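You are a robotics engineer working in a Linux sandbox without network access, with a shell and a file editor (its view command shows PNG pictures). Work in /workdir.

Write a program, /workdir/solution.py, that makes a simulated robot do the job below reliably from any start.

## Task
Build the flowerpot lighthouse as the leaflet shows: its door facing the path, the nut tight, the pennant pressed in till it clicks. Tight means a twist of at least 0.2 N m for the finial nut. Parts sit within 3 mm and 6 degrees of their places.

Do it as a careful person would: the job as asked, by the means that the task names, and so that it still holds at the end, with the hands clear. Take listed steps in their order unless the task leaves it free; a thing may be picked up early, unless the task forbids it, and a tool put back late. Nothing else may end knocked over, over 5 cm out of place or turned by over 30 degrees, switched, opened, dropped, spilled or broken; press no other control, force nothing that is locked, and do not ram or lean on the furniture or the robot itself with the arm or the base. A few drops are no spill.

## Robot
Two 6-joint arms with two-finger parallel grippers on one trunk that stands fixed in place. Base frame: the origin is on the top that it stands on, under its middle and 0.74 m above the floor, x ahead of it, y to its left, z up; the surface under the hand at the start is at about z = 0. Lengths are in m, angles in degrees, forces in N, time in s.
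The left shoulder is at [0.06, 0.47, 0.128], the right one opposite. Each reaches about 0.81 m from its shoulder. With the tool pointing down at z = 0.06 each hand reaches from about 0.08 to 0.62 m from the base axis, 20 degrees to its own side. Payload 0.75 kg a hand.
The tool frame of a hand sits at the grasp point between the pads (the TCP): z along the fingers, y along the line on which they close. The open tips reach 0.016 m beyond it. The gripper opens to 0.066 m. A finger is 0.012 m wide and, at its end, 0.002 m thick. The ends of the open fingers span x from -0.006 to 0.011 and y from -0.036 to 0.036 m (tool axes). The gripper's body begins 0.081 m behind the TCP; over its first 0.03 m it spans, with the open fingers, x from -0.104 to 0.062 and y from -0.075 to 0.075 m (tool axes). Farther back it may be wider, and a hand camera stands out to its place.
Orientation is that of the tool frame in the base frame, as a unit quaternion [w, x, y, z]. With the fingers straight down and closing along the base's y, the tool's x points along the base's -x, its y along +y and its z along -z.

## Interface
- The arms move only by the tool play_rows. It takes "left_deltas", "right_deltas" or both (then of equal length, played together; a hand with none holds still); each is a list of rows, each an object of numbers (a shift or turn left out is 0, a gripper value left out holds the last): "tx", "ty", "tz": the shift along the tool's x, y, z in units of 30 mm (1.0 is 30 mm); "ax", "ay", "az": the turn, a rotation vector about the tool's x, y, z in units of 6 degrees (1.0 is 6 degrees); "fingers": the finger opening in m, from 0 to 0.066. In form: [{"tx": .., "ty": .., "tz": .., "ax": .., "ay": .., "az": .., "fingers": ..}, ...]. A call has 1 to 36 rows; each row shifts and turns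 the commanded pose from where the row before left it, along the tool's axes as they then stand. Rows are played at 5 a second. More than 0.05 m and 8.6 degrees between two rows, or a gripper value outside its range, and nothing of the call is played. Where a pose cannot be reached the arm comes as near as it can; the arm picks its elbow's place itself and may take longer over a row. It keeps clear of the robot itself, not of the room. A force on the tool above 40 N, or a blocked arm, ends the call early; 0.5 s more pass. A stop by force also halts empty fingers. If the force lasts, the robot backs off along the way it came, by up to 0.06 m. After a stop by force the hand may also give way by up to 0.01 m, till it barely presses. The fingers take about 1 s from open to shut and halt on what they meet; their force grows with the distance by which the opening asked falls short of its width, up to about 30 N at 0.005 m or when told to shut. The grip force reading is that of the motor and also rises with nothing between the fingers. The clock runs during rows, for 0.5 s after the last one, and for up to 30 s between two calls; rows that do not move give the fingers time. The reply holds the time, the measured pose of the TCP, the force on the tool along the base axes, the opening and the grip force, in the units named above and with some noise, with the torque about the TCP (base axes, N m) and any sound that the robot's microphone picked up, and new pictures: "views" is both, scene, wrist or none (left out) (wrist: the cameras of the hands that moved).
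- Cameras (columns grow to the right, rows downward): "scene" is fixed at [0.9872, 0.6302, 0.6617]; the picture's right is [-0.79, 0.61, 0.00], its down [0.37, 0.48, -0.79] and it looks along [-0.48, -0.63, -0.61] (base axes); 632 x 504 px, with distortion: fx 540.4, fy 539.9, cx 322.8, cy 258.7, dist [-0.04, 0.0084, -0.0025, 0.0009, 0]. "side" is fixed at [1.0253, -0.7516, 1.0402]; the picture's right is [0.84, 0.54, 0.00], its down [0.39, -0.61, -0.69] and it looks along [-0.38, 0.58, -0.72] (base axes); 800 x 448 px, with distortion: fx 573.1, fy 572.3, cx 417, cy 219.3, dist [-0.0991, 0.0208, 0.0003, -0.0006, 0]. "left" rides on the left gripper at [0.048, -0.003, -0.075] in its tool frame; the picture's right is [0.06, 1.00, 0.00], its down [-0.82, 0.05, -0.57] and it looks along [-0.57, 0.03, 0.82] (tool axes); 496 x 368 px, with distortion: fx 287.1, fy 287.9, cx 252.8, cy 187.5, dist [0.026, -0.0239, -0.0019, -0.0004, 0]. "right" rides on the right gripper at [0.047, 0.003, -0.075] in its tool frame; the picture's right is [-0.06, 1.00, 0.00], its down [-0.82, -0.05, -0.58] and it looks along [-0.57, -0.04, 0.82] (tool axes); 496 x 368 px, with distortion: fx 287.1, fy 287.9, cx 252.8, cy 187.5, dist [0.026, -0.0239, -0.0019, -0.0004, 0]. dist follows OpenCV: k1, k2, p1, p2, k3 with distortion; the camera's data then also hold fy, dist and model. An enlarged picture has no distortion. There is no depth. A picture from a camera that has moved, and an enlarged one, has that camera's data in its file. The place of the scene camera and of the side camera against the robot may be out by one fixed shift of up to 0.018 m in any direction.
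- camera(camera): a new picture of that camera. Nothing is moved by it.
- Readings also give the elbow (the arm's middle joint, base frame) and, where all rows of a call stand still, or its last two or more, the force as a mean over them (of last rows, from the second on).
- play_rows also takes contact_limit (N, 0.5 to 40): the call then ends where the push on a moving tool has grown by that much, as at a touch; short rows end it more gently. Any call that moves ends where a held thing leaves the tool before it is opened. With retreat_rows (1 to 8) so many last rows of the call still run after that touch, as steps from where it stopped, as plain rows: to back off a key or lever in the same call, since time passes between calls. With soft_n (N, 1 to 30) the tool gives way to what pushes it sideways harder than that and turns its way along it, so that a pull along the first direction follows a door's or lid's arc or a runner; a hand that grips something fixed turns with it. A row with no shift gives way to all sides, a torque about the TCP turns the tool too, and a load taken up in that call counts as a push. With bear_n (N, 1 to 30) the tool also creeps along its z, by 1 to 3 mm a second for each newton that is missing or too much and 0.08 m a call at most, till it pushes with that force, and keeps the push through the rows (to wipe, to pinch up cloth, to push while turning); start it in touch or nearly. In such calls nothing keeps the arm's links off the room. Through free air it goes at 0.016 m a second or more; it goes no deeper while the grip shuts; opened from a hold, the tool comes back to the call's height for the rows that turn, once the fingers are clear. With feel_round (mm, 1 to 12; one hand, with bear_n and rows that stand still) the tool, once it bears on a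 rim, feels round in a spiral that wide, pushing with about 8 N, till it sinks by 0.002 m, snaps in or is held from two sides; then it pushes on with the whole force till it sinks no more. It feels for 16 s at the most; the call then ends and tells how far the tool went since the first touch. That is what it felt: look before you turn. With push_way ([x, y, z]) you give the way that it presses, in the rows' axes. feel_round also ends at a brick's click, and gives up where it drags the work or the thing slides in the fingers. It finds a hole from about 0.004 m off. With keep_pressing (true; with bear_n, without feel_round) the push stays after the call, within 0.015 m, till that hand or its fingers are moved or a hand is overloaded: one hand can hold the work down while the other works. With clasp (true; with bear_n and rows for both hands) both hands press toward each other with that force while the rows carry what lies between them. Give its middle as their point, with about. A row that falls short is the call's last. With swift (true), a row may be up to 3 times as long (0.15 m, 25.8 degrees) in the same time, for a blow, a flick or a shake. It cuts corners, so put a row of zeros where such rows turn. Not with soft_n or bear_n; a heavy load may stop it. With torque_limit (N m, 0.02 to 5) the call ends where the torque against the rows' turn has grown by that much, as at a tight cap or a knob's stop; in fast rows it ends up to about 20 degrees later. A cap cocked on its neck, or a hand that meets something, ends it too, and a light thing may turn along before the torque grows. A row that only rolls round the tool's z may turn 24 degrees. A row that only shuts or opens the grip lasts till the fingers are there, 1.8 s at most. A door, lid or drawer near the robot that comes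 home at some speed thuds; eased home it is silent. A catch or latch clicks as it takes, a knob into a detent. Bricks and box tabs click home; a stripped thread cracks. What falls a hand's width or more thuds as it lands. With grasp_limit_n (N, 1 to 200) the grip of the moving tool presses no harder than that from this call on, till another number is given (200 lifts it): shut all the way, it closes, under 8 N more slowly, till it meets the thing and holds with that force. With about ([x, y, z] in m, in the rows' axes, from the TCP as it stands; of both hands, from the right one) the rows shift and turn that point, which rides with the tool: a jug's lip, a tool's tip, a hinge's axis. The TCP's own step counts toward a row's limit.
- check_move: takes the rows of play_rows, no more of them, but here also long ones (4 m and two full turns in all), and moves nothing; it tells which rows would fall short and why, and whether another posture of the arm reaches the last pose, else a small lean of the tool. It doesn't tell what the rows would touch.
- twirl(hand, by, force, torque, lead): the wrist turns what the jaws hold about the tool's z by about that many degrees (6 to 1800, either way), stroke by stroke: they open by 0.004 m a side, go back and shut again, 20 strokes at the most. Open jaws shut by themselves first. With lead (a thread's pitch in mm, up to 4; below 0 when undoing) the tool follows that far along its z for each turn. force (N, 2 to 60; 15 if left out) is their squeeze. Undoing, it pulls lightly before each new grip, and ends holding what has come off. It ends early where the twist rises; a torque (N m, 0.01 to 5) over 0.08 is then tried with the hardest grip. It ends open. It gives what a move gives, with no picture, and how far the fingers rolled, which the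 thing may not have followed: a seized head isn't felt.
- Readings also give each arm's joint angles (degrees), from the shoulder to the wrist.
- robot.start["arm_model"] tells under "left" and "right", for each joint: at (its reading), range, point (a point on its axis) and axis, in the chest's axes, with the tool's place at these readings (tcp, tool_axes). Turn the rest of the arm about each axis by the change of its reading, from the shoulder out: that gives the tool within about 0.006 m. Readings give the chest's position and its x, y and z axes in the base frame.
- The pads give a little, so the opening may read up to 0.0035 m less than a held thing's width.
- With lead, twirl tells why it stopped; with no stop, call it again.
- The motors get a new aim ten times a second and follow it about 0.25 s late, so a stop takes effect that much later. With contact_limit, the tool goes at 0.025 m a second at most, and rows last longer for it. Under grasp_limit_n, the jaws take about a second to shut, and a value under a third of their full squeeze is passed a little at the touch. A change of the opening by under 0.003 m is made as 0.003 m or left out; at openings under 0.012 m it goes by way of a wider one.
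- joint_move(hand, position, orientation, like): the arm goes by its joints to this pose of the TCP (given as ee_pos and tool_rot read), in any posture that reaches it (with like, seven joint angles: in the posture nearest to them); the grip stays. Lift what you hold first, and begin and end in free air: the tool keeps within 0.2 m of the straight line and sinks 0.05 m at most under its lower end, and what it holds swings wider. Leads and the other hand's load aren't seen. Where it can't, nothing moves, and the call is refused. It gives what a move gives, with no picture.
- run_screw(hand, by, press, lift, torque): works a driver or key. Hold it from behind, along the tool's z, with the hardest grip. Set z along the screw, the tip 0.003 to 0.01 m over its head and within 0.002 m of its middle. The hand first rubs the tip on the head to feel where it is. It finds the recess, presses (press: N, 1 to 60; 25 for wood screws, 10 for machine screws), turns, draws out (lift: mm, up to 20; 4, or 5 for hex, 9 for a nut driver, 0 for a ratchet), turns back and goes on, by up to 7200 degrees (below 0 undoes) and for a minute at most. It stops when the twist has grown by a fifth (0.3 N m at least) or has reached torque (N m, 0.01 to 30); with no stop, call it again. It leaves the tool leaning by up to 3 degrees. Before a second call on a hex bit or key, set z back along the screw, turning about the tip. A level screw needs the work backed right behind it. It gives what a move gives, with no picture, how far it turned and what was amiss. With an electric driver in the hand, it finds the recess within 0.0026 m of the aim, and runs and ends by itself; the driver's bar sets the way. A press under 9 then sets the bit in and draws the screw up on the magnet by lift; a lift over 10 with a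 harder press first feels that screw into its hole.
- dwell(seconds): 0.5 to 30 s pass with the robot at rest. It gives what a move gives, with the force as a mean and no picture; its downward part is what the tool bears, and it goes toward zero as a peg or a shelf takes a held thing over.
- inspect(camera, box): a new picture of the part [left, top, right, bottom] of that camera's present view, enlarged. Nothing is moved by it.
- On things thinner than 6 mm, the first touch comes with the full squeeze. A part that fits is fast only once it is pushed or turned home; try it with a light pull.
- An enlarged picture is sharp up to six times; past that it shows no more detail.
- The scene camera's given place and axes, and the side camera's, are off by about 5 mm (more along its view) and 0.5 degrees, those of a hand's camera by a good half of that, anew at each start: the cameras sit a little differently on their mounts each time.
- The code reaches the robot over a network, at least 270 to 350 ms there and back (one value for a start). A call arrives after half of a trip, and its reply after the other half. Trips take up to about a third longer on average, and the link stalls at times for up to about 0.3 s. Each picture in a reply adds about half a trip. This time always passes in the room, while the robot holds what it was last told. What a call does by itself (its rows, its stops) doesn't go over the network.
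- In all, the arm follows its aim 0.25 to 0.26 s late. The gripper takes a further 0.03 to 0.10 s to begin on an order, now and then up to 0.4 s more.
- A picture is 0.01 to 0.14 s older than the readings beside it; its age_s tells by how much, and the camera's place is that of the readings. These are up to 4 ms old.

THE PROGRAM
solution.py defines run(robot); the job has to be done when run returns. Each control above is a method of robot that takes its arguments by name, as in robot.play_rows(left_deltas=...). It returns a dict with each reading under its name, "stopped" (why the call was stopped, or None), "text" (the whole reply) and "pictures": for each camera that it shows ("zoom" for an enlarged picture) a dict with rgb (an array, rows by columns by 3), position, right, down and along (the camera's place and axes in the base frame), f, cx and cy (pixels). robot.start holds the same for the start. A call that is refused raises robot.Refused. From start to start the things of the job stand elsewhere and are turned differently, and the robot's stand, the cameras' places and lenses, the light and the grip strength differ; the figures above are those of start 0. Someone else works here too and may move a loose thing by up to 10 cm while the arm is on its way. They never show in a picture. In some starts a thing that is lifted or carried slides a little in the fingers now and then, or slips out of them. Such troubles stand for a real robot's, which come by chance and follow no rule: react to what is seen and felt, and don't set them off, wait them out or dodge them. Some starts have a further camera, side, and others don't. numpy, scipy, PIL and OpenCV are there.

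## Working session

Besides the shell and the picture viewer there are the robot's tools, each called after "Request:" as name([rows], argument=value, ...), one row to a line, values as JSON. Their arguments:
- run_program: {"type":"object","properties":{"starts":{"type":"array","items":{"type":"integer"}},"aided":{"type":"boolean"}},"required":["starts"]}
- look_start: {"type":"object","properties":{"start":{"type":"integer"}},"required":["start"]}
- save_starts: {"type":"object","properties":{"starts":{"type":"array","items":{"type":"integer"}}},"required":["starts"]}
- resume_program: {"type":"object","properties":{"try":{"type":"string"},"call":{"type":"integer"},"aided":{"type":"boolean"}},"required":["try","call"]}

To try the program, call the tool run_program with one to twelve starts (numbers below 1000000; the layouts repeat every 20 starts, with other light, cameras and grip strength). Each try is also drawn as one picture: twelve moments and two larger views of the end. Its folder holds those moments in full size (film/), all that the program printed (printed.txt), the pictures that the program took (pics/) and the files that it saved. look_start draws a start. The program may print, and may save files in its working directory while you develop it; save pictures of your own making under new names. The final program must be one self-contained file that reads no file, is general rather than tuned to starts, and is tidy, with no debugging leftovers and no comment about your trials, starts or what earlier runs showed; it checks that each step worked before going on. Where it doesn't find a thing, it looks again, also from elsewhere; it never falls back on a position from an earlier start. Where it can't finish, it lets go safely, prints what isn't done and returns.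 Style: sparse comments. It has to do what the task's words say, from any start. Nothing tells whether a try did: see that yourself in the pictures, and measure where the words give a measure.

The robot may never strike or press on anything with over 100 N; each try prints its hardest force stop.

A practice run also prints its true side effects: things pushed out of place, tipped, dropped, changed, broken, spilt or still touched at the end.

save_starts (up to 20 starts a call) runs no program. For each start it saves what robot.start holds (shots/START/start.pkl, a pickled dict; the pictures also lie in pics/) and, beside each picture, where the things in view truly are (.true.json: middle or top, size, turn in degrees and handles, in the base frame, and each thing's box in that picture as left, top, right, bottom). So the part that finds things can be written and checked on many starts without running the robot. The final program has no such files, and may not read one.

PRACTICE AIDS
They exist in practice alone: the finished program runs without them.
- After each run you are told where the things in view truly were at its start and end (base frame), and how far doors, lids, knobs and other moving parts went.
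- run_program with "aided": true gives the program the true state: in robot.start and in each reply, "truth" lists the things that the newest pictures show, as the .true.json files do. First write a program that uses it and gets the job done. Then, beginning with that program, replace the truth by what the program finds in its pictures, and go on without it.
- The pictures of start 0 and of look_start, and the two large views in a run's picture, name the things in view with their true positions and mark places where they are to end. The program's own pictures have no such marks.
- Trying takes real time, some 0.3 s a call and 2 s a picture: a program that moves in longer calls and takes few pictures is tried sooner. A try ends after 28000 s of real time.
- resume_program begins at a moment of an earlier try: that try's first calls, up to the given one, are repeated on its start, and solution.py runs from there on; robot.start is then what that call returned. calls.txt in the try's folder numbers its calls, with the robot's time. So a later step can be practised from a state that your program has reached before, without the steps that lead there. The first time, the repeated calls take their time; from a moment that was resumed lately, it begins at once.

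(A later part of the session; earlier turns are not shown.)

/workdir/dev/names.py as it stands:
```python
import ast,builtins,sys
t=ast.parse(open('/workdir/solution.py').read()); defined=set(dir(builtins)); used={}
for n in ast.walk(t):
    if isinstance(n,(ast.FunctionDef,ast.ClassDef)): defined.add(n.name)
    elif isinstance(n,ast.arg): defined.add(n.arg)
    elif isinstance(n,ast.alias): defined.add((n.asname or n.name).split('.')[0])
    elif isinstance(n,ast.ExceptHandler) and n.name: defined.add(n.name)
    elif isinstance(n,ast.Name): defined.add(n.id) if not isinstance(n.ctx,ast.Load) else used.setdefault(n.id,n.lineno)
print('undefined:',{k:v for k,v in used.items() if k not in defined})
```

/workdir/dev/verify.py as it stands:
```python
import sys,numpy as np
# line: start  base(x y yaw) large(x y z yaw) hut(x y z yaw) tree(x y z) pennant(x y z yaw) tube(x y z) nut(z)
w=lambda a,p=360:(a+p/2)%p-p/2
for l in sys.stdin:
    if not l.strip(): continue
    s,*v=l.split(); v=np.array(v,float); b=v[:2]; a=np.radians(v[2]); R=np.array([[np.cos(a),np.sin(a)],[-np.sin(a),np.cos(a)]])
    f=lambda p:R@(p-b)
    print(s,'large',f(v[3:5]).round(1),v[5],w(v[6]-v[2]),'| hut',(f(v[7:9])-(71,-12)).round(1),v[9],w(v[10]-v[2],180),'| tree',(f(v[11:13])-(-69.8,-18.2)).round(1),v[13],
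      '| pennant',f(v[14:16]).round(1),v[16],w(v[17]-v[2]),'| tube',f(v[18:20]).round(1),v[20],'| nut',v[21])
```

View /workdir/runs/058_start8012/film.png

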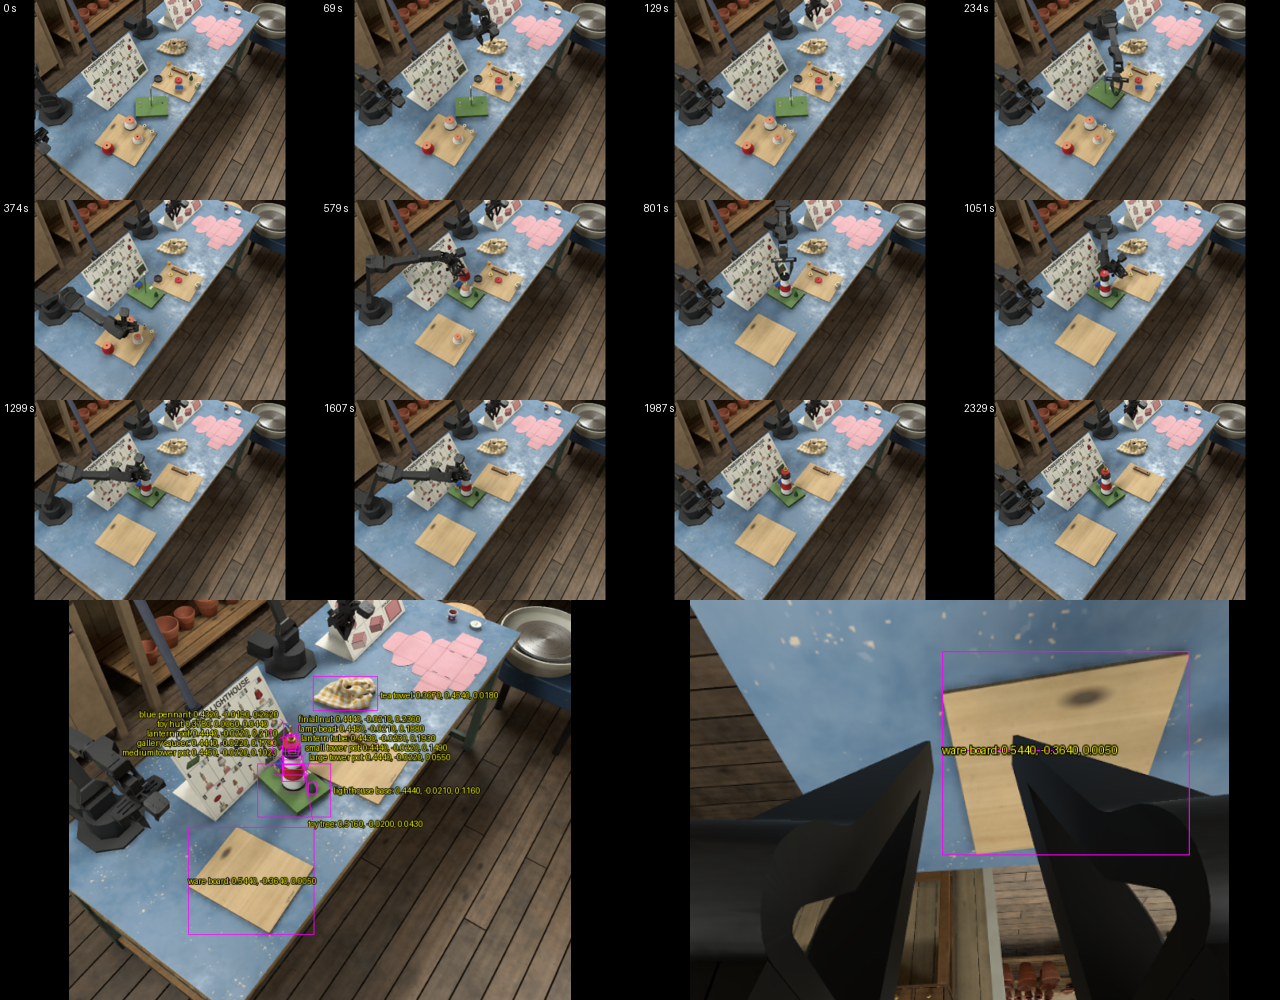

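```bash
cd /workdir && ls && cat build.sh && wc -l src/*.py
```

```text
__pycache__
build.sh
ck.sh
dev
l.sh
mont.py
pics
ref
runs
shots
solution.py
src
start0
v.sh
#!/bin/bash
# build.sh dev/exp.py -> development build; build.sh -> final build
cd /workdir
if [ -n "$1" ]; then cat src/*.py dev/harness.py $1 > solution.py; else cat src/*.py | grep -v '# DEV$' > solution.py; fi
python3 -m py_compile solution.py && wc -l solution.py
python3 dev/names.py
   277 src/a_geom.py
    71 src/b_shapes.py
   516 src/c_vision.py
   304 src/d_arm.py
   227 src/e_room.py
   197 src/f_survey.py
   338 src/g_plan.py
   441 src/h_job.py
  2371 total
```

```bash
cd /workdir && diff -rq src ref/src_b; ls runs | tail -30; cat dev/noside.py; cat dev/full.py
```

```text
051_start5005
052_start5005
053_start5005
054_start5005
055_start5006
056_start6003
056_start6005
056_start6010
056_start6011
056_start6012
056_start6013
056_start6014
056_start6015
056_start6016
056_start6017
056_start6018
056_start6019
057_start7003
058_start8003
058_start8005
058_start8010
058_start8011
058_start8012
058_start8013
058_start8014
058_start8015
058_start8016
058_start8017
058_start8018
058_start8019
LIMIT=dict(picks=5,troubles=5)
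def limited():
    picks=collections.Counter(); pick,recover=Builder.pick,Builder.recover
    def p(s,part,plan):
        picks[part]+=1
        if picks[part]>LIMIT['picks']: raise RuntimeError('dev limit: picks')
        pick(s,part,plan)
    def r(s):
        picks['t']+=1
        if picks['t']>LIMIT['troubles']: raise RuntimeError('dev limit: troubles')
        recover(s)
    Builder.pick,Builder.recover=p,r
def dev_main(robot): limited(); real_run(robot)

def dev_main(robot):
    robot.start=dict(robot.start); robot.start['pictures']={k:v for k,v in robot.start['pictures'].items() if k!='side'}
    limited(); real_run(robot)
def dev_main(robot): limited(); real_run(robot)
```

```bash
cd /workdir && ./build.sh && cp solution.py ref/final_b.py && awk 'length>120' solution.py | wc -l && grep -nE 'DEV|say\(|LOG|pickle|open\(' solution.py | head; diff ref/final_a.py solution.py | head -330
```

```text
2331 solution.py
undefined: {}
0
362a363,364
> WAYS = np.float32(2 * rz(np.arange(8 + len(PAINTS)) * np.pi / 4)[:, :2, 0])
> TONE_UNIT = 2048
416a419,424
> def banded(picture, job):
>     """Works on a large picture in overlapping bands, to spare memory."""
>     return np.concatenate([job(picture[max(top - 3, 0):top + 131])[min(top, 3):][:128]
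>                            for top in range(0, len(picture), 128)])
> 
> 
429c437
<         self.cache = {}
---
>         self.shrunk = {}
455a464
>     @functools.cached_property
458,463c467,496
<         if "tone" not in self.cache:
<             rgb = cv2.GaussianBlur(self.rgb.astype(np.float32), (0, 0), 0.8)
<             rgb += 0.25 * rgb.mean() + 5
<             mix = np.array([[0.3, 0.45, 0.25], [0.8, -0.8, 0], [0.35, 0.35, -0.7]], np.float32)
<             self.cache["tone"] = cv2.transform(np.log(rgb, out=rgb), mix)
<         return self.cache["tone"]
---
>         mix, floor = np.float32([[0.3, 0.45, 0.25], [0.8, -0.8, 0], [0.35, 0.35, -0.7]]), 0.25 * self.rgb.mean() + 5
>         return banded(self.rgb, lambda rgb: cv2.transform(
>             np.log(cv2.GaussianBlur(np.float32(rgb + floor), (0, 0), 0.8)), mix * TONE_UNIT).astype(np.int16))
> 
>     @functools.cached_property
>     def faint(self):
>         """The step in tone per pixel that just stands out from the grain."""
>         grain = np.median(norm(np.diff(np.float32(self.tone[::4]), axis=1), axis=2))
>         return float(0.012 * TONE_UNIT + 2.5 * grain)
> 
>     @functools.cached_property
>     def slant(self):
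>         """Each pixel's edge strength, as a vector at twice the edge's angle."""
>         def vectors(tone):
>             gx, gy = (cv2.Sobel(np.float32(tone), -1, *d, scale=1 / 8) for d in ((1, 0), (0, 1)))
>             xx, xy, yy = (cv2.transform(a * b, np.ones((1, 3))) for a, b in ((gx, gx), (gx, gy), (gy, gy)))
>             return np.rint(127 * np.dstack([xx - yy, 2 * xy]) / (xx + yy + self.faint ** 2)[..., None]).astype(np.int8)
> 
>         return banded(self.tone, vectors)
> 
>     @functools.cached_property
>     def colour(self):
>         return banded(self.rgb, lambda rgb: (cv2.GaussianBlur(rgb, (0, 0), 0.8) >> 2) @ np.int32([4096, 64, 1]))
> 
>     def layer(self, k):
>         """Edge strength in one of eight directions, or from 8 on the likeness to a paint."""
>         if k >= 8:
>             return likeness()[k - 8][self.colour]
>         along, across = cv2.split(self.slant)
>         return cv2.addWeighted(along, float(WAYS[k, 0]), across, float(WAYS[k, 1]), 0, dtype=cv2.CV_8U)
466,488c499,507
<         """Edge strength in eight directions and the likeness to each paint, shrunk by 2 ** level."""
<         if level not in self.cache:
<             if level == 0:
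<                 maps = np.empty((8 + len(PAINTS), *self.size[::-1]), np.uint8)
<                 for top in range(0, self.size[1], 128):
<                     band, skip = slice(max(top - 3, 0), top + 131), min(top, 3)
<                     maps[:, top:top + 128] = self.band_layers(band)[:, skip:skip + 128]
<             else:
<                 maps = np.array([cv2.pyrDown(cv2.dilate(m, np.ones((3, 3))) if k < 8 else m)
<                                  for k, m in enumerate(self.layers(level - 1))])
<             self.cache[level] = maps
<         return self.cache[level]
< 
<     def band_layers(self, band):
<         gx, gy = (cv2.Sobel(self.tone()[band], cv2.CV_32F, *d, scale=1 / 8) for d in ((1, 0), (0, 1)))
<         xx, xy, yy = (cv2.transform(a * b, np.ones((1, 3))) for a, b in ((gx, gx), (gx, gy), (gy, gy)))
<         power = xx + yy + 1e-9
<         strength = 255 * power / (power + self.faint() ** 2)
<         c2, s2 = (xx - yy) / power, 2 * xy / power
<         edges = [(strength * np.maximum(c2 * float(np.cos(a)) + s2 * float(np.sin(a)), 0)).astype(np.uint8)
<                  for a in np.arange(8) * np.pi / 4]
<         colour = (cv2.GaussianBlur(self.rgb[band], (0, 0), 0.8) >> 2) @ np.array([4096, 64, 1], np.int32)
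<         return np.array(edges + [table[colour] for table in likeness()])
---
>         """All layers, shrunk by 2 ** level; at full size they would take too much memory."""
>         if level not in self.shrunk:
>             finer = self.layers(level - 1) if level > 1 else map(self.layer, range(len(WAYS)))
>             self.shrunk[level] = np.array([cv2.pyrDown(cv2.dilate(m, np.ones((3, 3))) if k < 8 else m)
>                                            for k, m in enumerate(finer)])
>         return self.shrunk[level]
> 
>     def cells(self, level, *pixels):
>         return ((u / 2 ** level + 0.5).astype(np.int32).clip(0, (n - 1) >> level) for u, n in zip(pixels, self.size))
491,493c510,514
<         maps = self.layers(level)
<         x, y = ((u / 2 ** level + 0.5).astype(np.int32).clip(0, n - 1) for u, n in zip((x, y), maps.shape[:0:-1]))
<         return maps[layer, y, x] / np.float32(255)
---
>         x, y = self.cells(level, x, y)
>         if level:
>             return self.layers(level)[layer, y, x] / np.float32(255)
>         edge = self.slant[y, x, 0] * WAYS[layer, 0] + self.slant[y, x, 1] * WAYS[layer, 1]
>         return np.where(layer < 8, edge.clip(0), likeness()[layer - 8, self.colour[y, x]]) / 255
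498,499c519,520
<         most = cv2.dilate(self.layers(level)[layer], np.ones((width, width)))
<         x, y = (self.project(points) / 2 ** level + 0.5).astype(int).clip(0, np.array(most.shape[::-1]) - 1).T
---
>         most = cv2.dilate(self.layers(level)[layer] if level else self.layer(layer), np.ones((width, width)))
>         x, y = self.cells(level, *self.project(points).T)
502,508d522
<     def faint(self):
<         """The step in tone per pixel that just stands out from the grain."""
<         if "faint" not in self.cache:
<             grain = np.median(norm(np.diff(self.tone()[::4], axis=1), axis=2))
<             self.cache["faint"] = float(0.012 + 2.5 * grain)
<         return self.cache["faint"]
< 
554,555c568,569
<         tone = sum(cv2.remap(self.tone(), (line + k * across).astype(np.float32), None, cv2.INTER_LINEAR,
<                              borderMode=cv2.BORDER_REPLICATE) for k in (-1, 0, 1)) / 3
---
>         tone = sum(cv2.remap(self.tone, (line + k * across).astype(np.float32), None, cv2.INTER_LINEAR,
>                              borderMode=cv2.BORDER_REPLICATE) / 3 for k in (-1, 0, 1))
558c572
<         clear = mid ** 2 / (mid ** 2 + self.faint() ** 2) * ((mid >= before) & (mid > after))
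---
>         clear = mid ** 2 / (mid ** 2 + self.faint ** 2) * ((mid >= before) & (mid > after))
591c605,606
<             if norm(ray := thing.middle - view.eye) > max(10 * thing.shape.size, 0.5):
---
>             ray = next((f.pose[:3, 3] for f in thing.lineage() if f.name == "hand"), thing.middle) - view.eye
>             if norm(ray) > max(10 * thing.shape.size, 0.5):
737a753,755
>     if name == "leaflet":  # it faces the work
>         yield from rz(np.arange(55, 126, 7) * DEG)
>         return
758a777,787
> def find_swing(held, views, others):
>     """Looks for a held thing that has swung far about the line between the pads; tells whether it was found."""
>     start, found = held.local, [(SURE, held.local)]
>     for angle in np.arange(-90, 91, 15) * DEG:
>         held.local = turned_about(start, ry(angle), np.array([3, 0, 10]) * MM)
>         locate(held, [held], views, spread(9, 6), others)
>         found.append((quality(held, views, others), held.local))
>     score, held.local = max(found, key=lambda f: f[0])
>     return score > SURE
> 
> 
796c825,826
<     seen = np.array([view.unhidden(middles, solid) for view in views])
---
>     batches = np.array_split(middles, len(middles) // 8000 + 1)
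>     seen = np.array([np.concatenate([view.unhidden(batch, solid) for batch in batches]) for view in views])
933c963
<         self.nominal, self.chain = Chain(self.sign), Chain(self.sign)
---
>         self.nominal, self.chain, self.expected = Chain(self.sign), Chain(self.sign), Chain(self.sign)
1221a1252,1254
>     def whole(self, name):
>         return View(self.link.call("camera", camera=name)["pictures"][name], self.cameras[name], self.bodies())
> 
1236,1237c1269
<         whole = View(self.link.call("camera", camera=name)["pictures"][name], self.cameras[name])
<         area = grid((0.22, 0.74), (-0.52, 0.53), 0.02)
---
>         whole, area = self.whole(name), grid((0.22, 0.74), (-0.52, 0.53), 0.02)
1269c1301,1303
<         seen = [*{*loose, *self.landmarks}, *arm.fingers.values()]
---
>         seen = list({*loose, *self.landmarks})
>         if not arm.held or arm.held.shape.size < 0.045:  # a large load shows the hand's pose better than the fingers
>             seen += arm.fingers.values()
1270a1305
>         expected = means | {arm.hand: arm.expected.tool(arm.q)}  # or the bias of like pictures would add up
1274c1309,1310
<                 locate(thing, self.family(thing), own, sigma * scale, self.things, enough=0.68)
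---
>                 if not (thing is arm.held and scale > 5 and find_swing(thing, views, self.things)):
>                     locate(thing, self.family(thing), own, sigma * scale, self.things, enough=0.68)
1277c1313
<             doubt = fit(seen, views, free, self.things, (4, 3, 2), means)[arm.hand]
---
>             doubt = fit(seen, views, free, self.things, (4, 3, 2), expected)[arm.hand]
1301c1337
<         """Postures that lead to the goal along clear straight lines in the joints."""
---
>         """Postures that lead to the goal along clear straight lines in the joints, or None."""
1332d1367
<         raise Trouble(f"no clear way for the {arm.name} arm")
1337,1339c1372,1377
<         arm.chain = Chain(arm.sign, arm.errors)
<         way = self.route(arm, goal, max(arm.opening, opening or 0), margin)
<         arm.follow([q for a, b in zip(way, way[1:]) for q in arm.sweep(a, b) + [b]], opening)
---
>         arm.chain, arm.expected = Chain(arm.sign, arm.errors), Chain(arm.sign, arm.errors)
>         for share in (1, 0.65, 0.4):  # a narrower way is taken more slowly
>             if way := self.route(arm, goal, max(arm.opening, opening or 0), margin * share):
>                 path = [q for a, b in zip(way, way[1:]) for q in arm.sweep(a, b, 30 * MM * share) + [b]]
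>                 return arm.follow(path, opening)
>         raise Trouble(f"no clear way for the {arm.name} arm")
1368a1407
>         wide = [self.whole(name) for name in self.cameras]
1373c1412
<             score, thing = self.best(name, views, BEHIND if name == "leaflet" else TABLE)
---
>             score, thing = self.best(name, wide, BEHIND) if name == "leaflet" else self.best(name, views, TABLE)
1561,1563c1600,1602
<     ("large", (0, 0, 22.8), 150, 3, 57), ("spacer", (0, 0, 84.8), 145, 3, 0), ("medium", (0, 0, 73.8), 107, 3, 49),
<     ("spacer", (0, 0, 127.8), 102, 3, 0), ("small", (0, 0, 124.8), 64, 3, 41), ("saucer", (0, 0, 170.8), 59, 3, 0),
<     ("bead", (0, 0, 175.3), 55, 3, 0), ("tube", (0, 0, 175.3), 55, 3, 0), ("roof", (0, 0, 204.3), 26, 3, 0),
---
>     ("large", (0, 0, 22.8), 150, 6, 57), ("spacer", (0, 0, 84.8), 145, 6, 0), ("medium", (0, 0, 73.8), 107, 6, 49),
>     ("spacer", (0, 0, 127.8), 102, 6, 0), ("small", (0, 0, 124.8), 64, 6, 41), ("saucer", (0, 0, 170.8), 59, 6, 0),
>     ("bead", (0, 0, 175.3), 55, 6, 0), ("tube", (0, 0, 175.3), 55, 6, 0), ("roof", (0, 0, 204.3), 26, 6, 0),
1728a1768,1775
> def prospect(arms, things, part, plan):
>     """The cost of a carry to a station, and of taking the part from there and holding it upright."""
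>     at = plan.end.at
>     upright = Place(things, part, pose(swing(at[:3, 2], UP) @ at[:3, :3], at[:3, 3] + UP * 0.02))
>     onward = plan_carry(arms, [plan.end], upright, 20)
>     return plan.cost + (onward.cost if onward else 30)
> 
> 
1731c1778
<     starts, nearer = places(things, part, slack), None
---
>     starts, detours = places(things, part, slack), []
1737c1784
<                 nearer = nearer or first
---
>                 detours.append(first)
1741,1742c1788,1789
<     if best or nearer or slack > 4 * MM:
<         return best or nearer
---
>     if best or detours or slack > 4 * MM:
>         return best or min(detours, key=lambda plan: prospect(arms, things, part, plan), default=None)
2063a2111,2117
>         def probe(depth):
>             arm.slide(raised(step.depth - depth), 4 * MM, learn=0)
>             if part.name == "pennant":
>                 self.wriggle(arm, raised(MM))
>             look(spread(1, 2))
>             return step.depth - self.offset(part)[2]
> 
2075,2079c2129,2132
<             arm.slide(raised(step.depth - 10 * MM), 4 * MM, learn=0)
<             if part.name == "pennant":
<                 self.wriggle(arm, raised(MM))
<             look(spread(1, 2))
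<             if self.offset(part)[2] < step.depth - step.caught:
---
>             sunk = probe(10 * MM)
>             if step.depth > 0.02 and 2.8 * MM < sunk < step.caught:
>                 sunk = probe(19 * MM)
>             if sunk > step.caught:
2081c2134
<             arm.slide(shifted(arm.hand.pose, UP * (5 * MM + np.clip(step.depth - self.offset(part)[2], 0, 0.01))))
---
>             arm.slide(shifted(arm.hand.pose, UP * (5 * MM + np.clip(sunk, 0, 0.01))))
```

```bash
cd /workdir && ./build.sh dev/noside.py
```

```text
2513 solution.py
undefined: {}
```

Request:
run_program(starts=[9103,9105,9106,9111,9119,9114])

```text
start 9103: the program ran to its end; ended at 2022 s after 907 calls; force stops 0; side effects: none; picture: runs/059_start9103/film.png
truly, at the start (base frame, m): lighthouse base middle [0.543, -0.099, 0.116], turned -62.0 degrees; large tower pot middle [0.425, -0.315, 0.04], turned 90.0 degrees; medium tower pot middle [0.538, -0.282, 0.036], turned -1.0 degrees; small tower pot middle [0.543, -0.497, 0.031], turned 104.0 degrees; wooden spacer middle [0.618, -0.513, 0.009], turned 2.0 degrees; wooden spacer middle [0.6, -0.31, 0.028], turned -152.0 degrees; gallery saucer middle [0.341, 0.191, 0.012], turned -76.0 degrees; lamp bead middle [0.401, 0.096, 0.02], turned 67.0 degrees; lantern tube middle [0.606, 0.301, 0.022], turned -2.0 degrees; lantern roof middle [0.425, 0.179, 0.019], turned -55.0 degrees; toy hut middle [0.675, 0.109, 0.016], turned -173.0 degrees; toy tree middle [0.46, 0.072, 0.04], turned 166.0 degrees; finial nut middle [0.629, 0.205, 0.022], turned -160.0 degrees; blue pennant middle [0.537, 0.307, 0.005], turned 43.0 degrees; ware board middle [0.498, 0.172, 0.012], turned 89.0 degrees; leaflet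 middle [0.186, -0.093, 0.133], turned 96.0 degrees
truly, at the end (base frame, m): lighthouse base middle [0.39, -0.069, 0.116], turned 66.0 degrees; large tower pot middle [0.39, -0.069, 0.055], turned 67.0 degrees; medium tower pot middle [0.391, -0.069, 0.102], turned -1.0 degrees; small tower pot middle [0.391, -0.07, 0.149], turned 158.0 degrees; wooden spacer middle [0.39, -0.069, 0.105], turned 63.0 degrees; wooden spacer middle [0.39, -0.07, 0.148], turned -140.0 degrees; gallery saucer middle [0.391, -0.07, 0.179], turned -124.0 degrees; lamp bead middle [0.39, -0.069, 0.188], turned 99.0 degrees; lantern tube middle [0.391, -0.07, 0.193], turned -171.0 degrees; lantern roof middle [0.391, -0.069, 0.213], turned 125.0 degrees; toy hut middle [0.43, -0.009, 0.044], turned 67.0 degrees; toy tree middle [0.379, -0.141, 0.043], turned -140.0 degrees; finial nut middle [0.39, -0.069, 0.236], turned 179.0 degrees; blue pennant middle [0.395, -0.059, 0.262], turned 66.0 degrees; tea towel middle [0.317, 0.454, 0.018], its own corners [[0.324, 0.44, 0.001], [0.37, 0.546, 0.005], [0.362, 0.539, 0.014], [0.209, 0.378, 0.001]], 30% lying open; ware board middle [0.5, -0.366, 0.005], turned 91.0 degrees
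cpu 486.166324346

start 9105: the program ran to its end; ended at 1877 s after 842 calls; force stops 0; side effects: none; picture: runs/059_start9105/film.png
truly, at the start (base frame, m): lighthouse base middle [0.51, 0.0, 0.116], turned 90.0 degrees; large tower pot middle [0.459, -0.175, 0.04], turned 113.0 degrees; medium tower pot middle [0.473, -0.376, 0.036], turned -50.0 degrees; small tower pot middle [0.644, -0.289, 0.031], turned -107.0 degrees; wooden spacer middle [0.619, -0.391, 0.028], turned 176.0 degrees; wooden spacer middle [0.558, -0.38, 0.028], turned 9.0 degrees; gallery saucer middle [0.372, 0.292, 0.016], turned -106.0 degrees; lamp bead middle [0.365, 0.379, 0.02], turned 104.0 degrees; lantern tube middle [0.541, 0.206, 0.025], turned 30.0 degrees; lantern roof middle [0.653, 0.27, 0.014], turned 55.0 degrees; toy hut middle [0.607, 0.36, 0.029], turned 37.0 degrees; toy tree middle [0.518, 0.326, 0.04], turned -48.0 degrees; finial nut middle [0.435, 0.419, 0.012], turned 173.0 degrees; blue pennant middle [0.453, 0.142, 0.01], turned 6.0 degrees; leaflet middle [0.215, -0.042, 0.133], turned 85.0 degrees; ware board middle [0.5, 0.27, 0.012], turned 90.0 degrees
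truly, at the end (base frame, m): lighthouse base middle [0.45, 0.012, 0.116], turned -171.0 degrees; large tower pot middle [0.45, 0.011, 0.055], turned -172.0 degrees; medium tower pot middle [0.45, 0.012, 0.102], turned 98.0 degrees; small tower pot middle [0.45, 0.012, 0.149], turned -90.0 degrees; wooden spacer middle [0.45, 0.012, 0.105], turned -70.0 degrees; wooden spacer middle [0.45, 0.012, 0.148], turned 147.0 degrees; gallery saucer middle [0.45, 0.011, 0.179], turned -19.0 degrees; lamp bead middle [0.45, 0.011, 0.188], turned 180.0 degrees; lantern tube middle [0.449, 0.011, 0.193], turned 65.0 degrees; lantern roof middle [0.449, 0.011, 0.213], turned -8.0 degrees; toy hut middle [0.378, 0.012, 0.044], turned 9.0 degrees; toy tree middle [0.516, 0.04, 0.043], turned -2.0 degrees; finial nut middle [0.45, 0.012, 0.236], turned 2.0 degrees; blue pennant middle [0.439, 0.009, 0.262], turned -167.0 degrees; tea towel middle [0.317, 0.554, 0.018], its own corners [[0.324, 0.54, 0.001], [0.37, 0.646, 0.005], [0.362, 0.639, 0.014], [0.209, 0.478, 0.001]], 30% lying open; ware board middle [0.5, 0.27, 0.012], turned 90.0 degrees
cpu 269.084996941

start 9106: the program ran to its end; ended at 1827 s after 812 calls; force stops 0; side effects: none; picture: runs/059_start9106/film.png
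truly, at the start (base frame, m): lighthouse base middle [0.552, -0.008, 0.116], turned 18.0 degrees; large tower pot middle [0.423, -0.211, 0.04], turned 87.0 degrees; medium tower pot middle [0.454, -0.348, 0.036], turned 74.0 degrees; small tower pot middle [0.638, -0.373, 0.03], turned -116.0 degrees; wooden spacer middle [0.578, -0.22, 0.028], turned 61.0 degrees; wooden spacer middle [0.515, -0.185, 0.028], turned -9.0 degrees; gallery saucer middle [0.345, 0.364, 0.012], turned -100.0 degrees; lamp bead middle [0.33, 0.268, 0.011], turned 31.0 degrees; lantern tube middle [0.645, 0.31, 0.025], turned 153.0 degrees; lantern roof middle [0.486, 0.173, 0.015], turned -109.0 degrees; toy hut middle [0.638, 0.227, 0.029], turned 173.0 degrees; toy tree middle [0.431, 0.319, 0.04], turned 164.0 degrees; finial nut middle [0.58, 0.21, 0.022], turned 110.0 degrees; blue pennant middle [0.604, 0.409, 0.013], turned 83.0 degrees; leaflet middle [0.216, -0.002, 0.133], turned 86.0 degrees; tea towel middle [0.317, 0.554, 0.018], its own corners [[0.324, 0.54, 0.001], [0.37, 0.646, 0.005], [0.362, 0.639, 0.014], [0.209, 0.478, 0.001]], 30% lying open
truly, at the end (base frame, m): lighthouse base middle [0.412, 0.005, 0.116], turned 57.0 degrees; large tower pot middle [0.412, 0.006, 0.055], turned 56.0 degrees; medium tower pot middle [0.412, 0.005, 0.102], turned -170.0 degrees; small tower pot middle [0.411, 0.005, 0.149], turned -112.0 degrees; wooden spacer middle [0.412, 0.005, 0.148], turned 78.0 degrees; wooden spacer middle [0.412, 0.006, 0.105], turned 62.0 degrees; gallery saucer middle [0.412, 0.005, 0.179], turned -67.0 degrees; lamp bead middle [0.412, 0.005, 0.188], turned 90.0 degrees; lantern tube middle [0.412, 0.005, 0.193], turned 54.0 degrees; lantern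 roof middle [0.413, 0.005, 0.213], turned -124.0 degrees; toy hut middle [0.461, 0.058, 0.044], turned 57.0 degrees; toy tree middle [0.389, -0.063, 0.043], turned 44.0 degrees; finial nut middle [0.412, 0.005, 0.236], turned 102.0 degrees; blue pennant middle [0.419, 0.015, 0.262], turned 53.0 degrees; tea towel middle [0.317, 0.554, 0.018], its own corners [[0.324, 0.54, 0.001], [0.37, 0.646, 0.005], [0.362, 0.639, 0.014], [0.209, 0.478, 0.001]], 30% lying open; ware board middle [0.509, 0.304, 0.012], turned 94.0 degrees
cpu 334.919808394

start 9111: the program ran to its end; ended at 2034 s after 912 calls; force stops 0; side effects: none; picture: runs/059_start9111/film.png
truly, at the start (base frame, m): lighthouse base middle [0.472, -0.104, 0.116], turned 90.0 degrees; large tower pot middle [0.43, -0.315, 0.04], turned -44.0 degrees; medium tower pot middle [0.489, -0.473, 0.036], turned -87.0 degrees; small tower pot middle [0.617, -0.327, 0.032], turned -43.0 degrees; wooden spacer middle [0.534, -0.376, 0.028], turned -120.0 degrees; wooden spacer middle [0.602, -0.479, 0.028], turned -154.0 degrees; gallery saucer middle [0.376, 0.151, 0.016], turned 5.0 degrees; lamp bead middle [0.385, 0.244, 0.02], turned 131.0 degrees; lantern tube middle [0.425, 0.036, 0.021], turned -168.0 degrees; lantern roof middle [0.582, 0.285, 0.019], turned 96.0 degrees; toy hut middle [0.549, 0.029, 0.024], turned -76.0 degrees; toy tree middle [0.538, 0.213, 0.04], turned 98.0 degrees; finial nut middle [0.432, 0.303, 0.017], turned 70.0 degrees; blue pennant middle [0.48, 0.049, 0.01], turned -51.0 degrees; leaflet middle [0.196, -0.087, 0.133], turned 83.0 degrees; ware board middle [0.5, 0.17, 0.012], turned 90.0 degrees
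truly, at the end (base frame, m): lighthouse base middle [0.383, -0.104, 0.116], turned 75.0 degrees; large tower pot middle [0.383, -0.105, 0.055], turned 76.0 degrees; medium tower pot middle [0.383, -0.104, 0.102], turned -54.0 degrees; small tower pot middle [0.384, -0.104, 0.149], turned -32.0 degrees; wooden spacer middle [0.384, -0.104, 0.105], turned -91.0 degrees; wooden spacer middle [0.384, -0.104, 0.148], turned -127.0 degrees; gallery saucer middle [0.383, -0.104, 0.179], turned 72.0 degrees; lamp bead middle [0.383, -0.104, 0.188], turned -157.0 degrees; lantern tube middle [0.384, -0.104, 0.193], turned 174.0 degrees; lantern roof middle [0.384, -0.104, 0.213], turned 110.0 degrees; toy hut middle [0.414, -0.039, 0.044], turned -105.0 degrees; toy tree middle [0.382, -0.176, 0.043], turned 55.0 degrees; finial nut middle [0.383, -0.104, 0.236], turned -41.0 degrees; blue pennant middle [0.387, -0.093, 0.262], turned 73.0 degrees; tea towel middle [0.317, 0.454, 0.018], its own corners [[0.324, 0.44, 0.001], [0.37, 0.546, 0.005], [0.362, 0.539, 0.014], [0.209, 0.378, 0.001]], 30% lying open; ware board middle [0.488, -0.388, 0.005], turned 91.0 degrees
cpu 411.09497818

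start 9119: the program ran to its end; ended at 2018 s after 919 calls; force stops 0; side effects: none; picture: runs/059_start9119/film.png
truly, at the start (base frame, m): lighthouse base middle [0.578, -0.087, 0.116], turned 144.0 degrees; large tower pot middle [0.479, -0.32, 0.04], turned 95.0 degrees; medium tower pot middle [0.488, -0.434, 0.036], turned 95.0 degrees; small tower pot middle [0.625, -0.48, 0.032], turned -114.0 degrees; wooden spacer middle [0.641, -0.392, 0.028], turned -31.0 degrees; wooden spacer middle [0.562, -0.409, 0.028], turned -172.0 degrees; gallery saucer middle [0.465, 0.095, 0.016], turned 90.0 degrees; lamp bead middle [0.442, 0.178, 0.02], turned 49.0 degrees; lantern tube middle [0.55, 0.095, 0.025], turned 90.0 degrees; lantern roof middle [0.574, 0.176, 0.019], turned -99.0 degrees; toy hut middle [0.684, 0.074, 0.029], turned -89.0 degrees; toy tree middle [0.664, 0.241, 0.04], turned 80.0 degrees; finial nut middle [0.586, 0.304, 0.017], turned 1.0 degrees; blue pennant middle [0.502, 0.177, 0.013], turned 61.0 degrees; leaflet middle [0.281, 0.0, 0.133], turned 89.0 degrees; ware board middle [0.55, 0.17, 0.012], turned 90.0 degrees
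truly, at the end (base frame, m): lighthouse base middle [0.499, -0.02, 0.116], turned 170.0 degrees; large tower pot middle [0.499, -0.02, 0.055], turned 169.0 degrees; medium tower pot middle [0.499, -0.02, 0.102], turned -136.0 degrees; small tower pot middle [0.499, -0.02, 0.149], turned -20.0 degrees; wooden spacer middle [0.5, -0.02, 0.105], turned 4.0 degrees; wooden spacer middle [0.499, -0.021, 0.148], turned -50.0 degrees; gallery saucer middle [0.499, -0.021, 0.179], turned 114.0 degrees; lamp bead middle [0.5, -0.02, 0.188], turned 59.0 degrees; lantern tube middle [0.499, -0.02, 0.193], turned 93.0 degrees; lantern roof middle [0.499, -0.021, 0.213], turned -76.0 degrees; toy hut middle [0.432, 0.004, 0.044], turned 169.0 degrees; toy tree middle [0.571, -0.015, 0.043], turned 24.0 degrees; finial nut middle [0.499, -0.02, 0.236], turned -85.0 degrees; blue pennant middle [0.488, -0.018, 0.262], turned 169.0 degrees; tea towel middle [0.367, 0.454, 0.018], its own corners [[0.374, 0.44, 0.001], [0.42, 0.546, 0.005], [0.412, 0.539, 0.014], [0.259, 0.378, 0.001]], 30% lying open; ware board middle [0.558, -0.368, 0.005], turned 95.0 degrees
cpu 328.981494252

start 9114: the program ran to its end; ended at 2008 s after 886 calls; force stops 0; side effects: none; picture: runs/059_start9114/film.png
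truly, at the start (base frame, m): lighthouse base middle [0.471, -0.038, 0.116], turned -178.0 degrees; large tower pot middle [0.442, -0.237, 0.04], turned -62.0 degrees; medium tower pot middle [0.486, -0.388, 0.036], turned -38.0 degrees; small tower pot middle [0.647, -0.428, 0.029], turned -137.0 degrees; wooden spacer middle [0.635, -0.29, 0.028], turned 48.0 degrees; wooden spacer middle [0.565, -0.379, 0.028], turned 176.0 degrees; gallery saucer middle [0.398, 0.144, 0.016], turned 63.0 degrees; lamp bead middle [0.317, 0.251, 0.011], turned 162.0 degrees; lantern tube middle [0.598, 0.314, 0.025], turned 60.0 degrees; lantern roof middle [0.637, 0.119, 0.019], turned -120.0 degrees; toy hut middle [0.638, 0.24, 0.029], turned 156.0 degrees; toy tree middle [0.48, 0.321, 0.031], turned 126.0 degrees; finial nut middle [0.534, 0.233, 0.022], turned -140.0 degrees; blue pennant middle [0.535, 0.162, 0.013], turned 112.0 degrees; leaflet middle [0.232, -0.054, 0.133], turned 92.0 degrees; ware board middle [0.507, 0.197, 0.012], turned 94.0 degrees
truly, at the end (base frame, m): lighthouse base middle [0.427, -0.051, 0.116], turned 69.0 degrees; large tower pot middle [0.428, -0.051, 0.055], turned 69.0 degrees; medium tower pot middle [0.427, -0.051, 0.102], turned 87.0 degrees; small tower pot middle [0.427, -0.051, 0.149], turned -123.0 degrees; wooden spacer middle [0.427, -0.051, 0.105], turned 36.0 degrees; wooden spacer middle [0.427, -0.051, 0.148], turned 159.0 degrees; gallery saucer middle [0.428, -0.051, 0.179], turned 129.0 degrees; lamp bead middle [0.428, -0.051, 0.188], turned -156.0 degrees; lantern tube middle [0.428, -0.051, 0.193], turned -98.0 degrees; lantern roof middle [0.427, -0.051, 0.213], turned 175.0 degrees; toy hut middle [0.463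, 0.011, 0.044], turned 69.0 degrees; toy tree middle [0.42, -0.123, 0.043], turned -137.0 degrees; finial nut middle [0.427, -0.051, 0.235], turned 74.0 degrees; blue pennant middle [0.431, -0.04, 0.262], turned 69.0 degrees; tea towel middle [0.317, 0.504, 0.018], its own corners [[0.324, 0.49, 0.001], [0.37, 0.596, 0.005], [0.362, 0.589, 0.014], [0.209, 0.428, 0.001]], 30% lying open; ware board middle [0.496, -0.321, 0.005], turned 88.0 degrees
the right arm stopped: stopped in row 7 (right hand): the held thing left the tool; the commanded pose is now the measured one
cpu 399.84652454
```

```bash
cd /workdir && for s in 9103 9105 9106 9111 9119 9114; do echo "== $s"; cat runs/059_start$s/printed.txt | tail -5 | cut -c1-200; grep -ciE 'snap' runs/059_start$s/log.txt; grep -iE 'trouble|not done|thud|crack' runs/059_start$s/log.txt | cut -c1-160 | head -6; done
python3 dev/verify.py <<E
9103 390 -69 66 390 -69 55 67 430 -9 44 67 379 -141 43 395 -59 262 66 391 -70 193 236
9105 450 12 -171 450 11 55 -172 378 12 44 9 516 40 43 439 9 262 -167 449 11 193 236
9106 412 5 57 412 6 55 56 461 58 44 57 389 -63 43 419 15 262 53 412 5 193 236
9111 383 -104 75 383 -105 55 76 414 -39 44 -105 382 -176 43 387 -93 262 73 384 -104 193 236
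9119 499 -20 170 499 -20 55 169 432 4 44 169 571 -15 43 488 -18 262 169 499 -20 193 236
9114 427 -51 69 428 -51 55 69 463 11 44 69 420 -123 43 431 -40 262 69 428 -51 193 235
E
```

```text
== 9103
cpu 486.166324346
2
== 9105
cpu 269.084996941
2
== 9106
cpu 334.919808394
2
== 9111
cpu 411.09497818
2
== 9119
cpu 328.981494252
2
== 9114
the right arm stopped: stopped in row 7 (right hand): the held thing left the tool; the commanded pose is now the measured one
cpu 399.84652454
2
[154 384s] TROUBLE the right arm stopped: stopped in row 7 (right hand): the held thing left the tool; the commanded pose is now the measured one ['persist', 'm
9103 large [0. 0.] 55.0 1.0 | hut [ 0.1 -0.1] 44.0 1.0 | tree [-0.4 -1. ] 43.0 | pennant [11.2 -0.5] 262.0 0.0 | tube [-0.5 -1.3] 193.0 | nut 236.0
9105 large [0.2 1. ] 55.0 -1.0 | hut [0.1 0.7] 44.0 0.0 | tree [0.2 0.9] 43.0 | pennant [11.3  1.2] 262.0 4.0 | tube [1.1 0.8] 193.0 | nut 236.0
9106 large [0.8 0.5] 55.0 -1.0 | hut [ 0.1 -0.2] 44.0 0.0 | tree [0.2 0.5] 43.0 | pennant [12.2 -0.4] 262.0 -4.0 | tube [0. 0.] 193.0 | nut 236.0
9111 large [-1.  -0.3] 55.0 1.0 | hut [-0.2 -1.1] 44.0 0.0 | tree [-0.   0.5] 43.0 | pennant [11.7 -1. ] 262.0 -2.0 | tube [ 0.3 -1. ] 193.0 | nut 236.0
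9119 large [0. 0.] 55.0 -1.0 | hut [-0.9 -0. ] 44.0 -1.0 | tree [-0.2  0.8] 43.0 | pennant [11.2 -0.1] 262.0 -1.0 | tube [0. 0.] 193.0 | nut 236.0
9114 large [ 0.4 -0.9] 55.0 0.0 | hut [-0.2  0.6] 44.0 0.0 | tree [ 0.1 -1.1] 43.0 | pennant [11.7  0.2] 262.0 0.0 | tube [ 0.4 -0.9] 193.0 | nut 235.0
```

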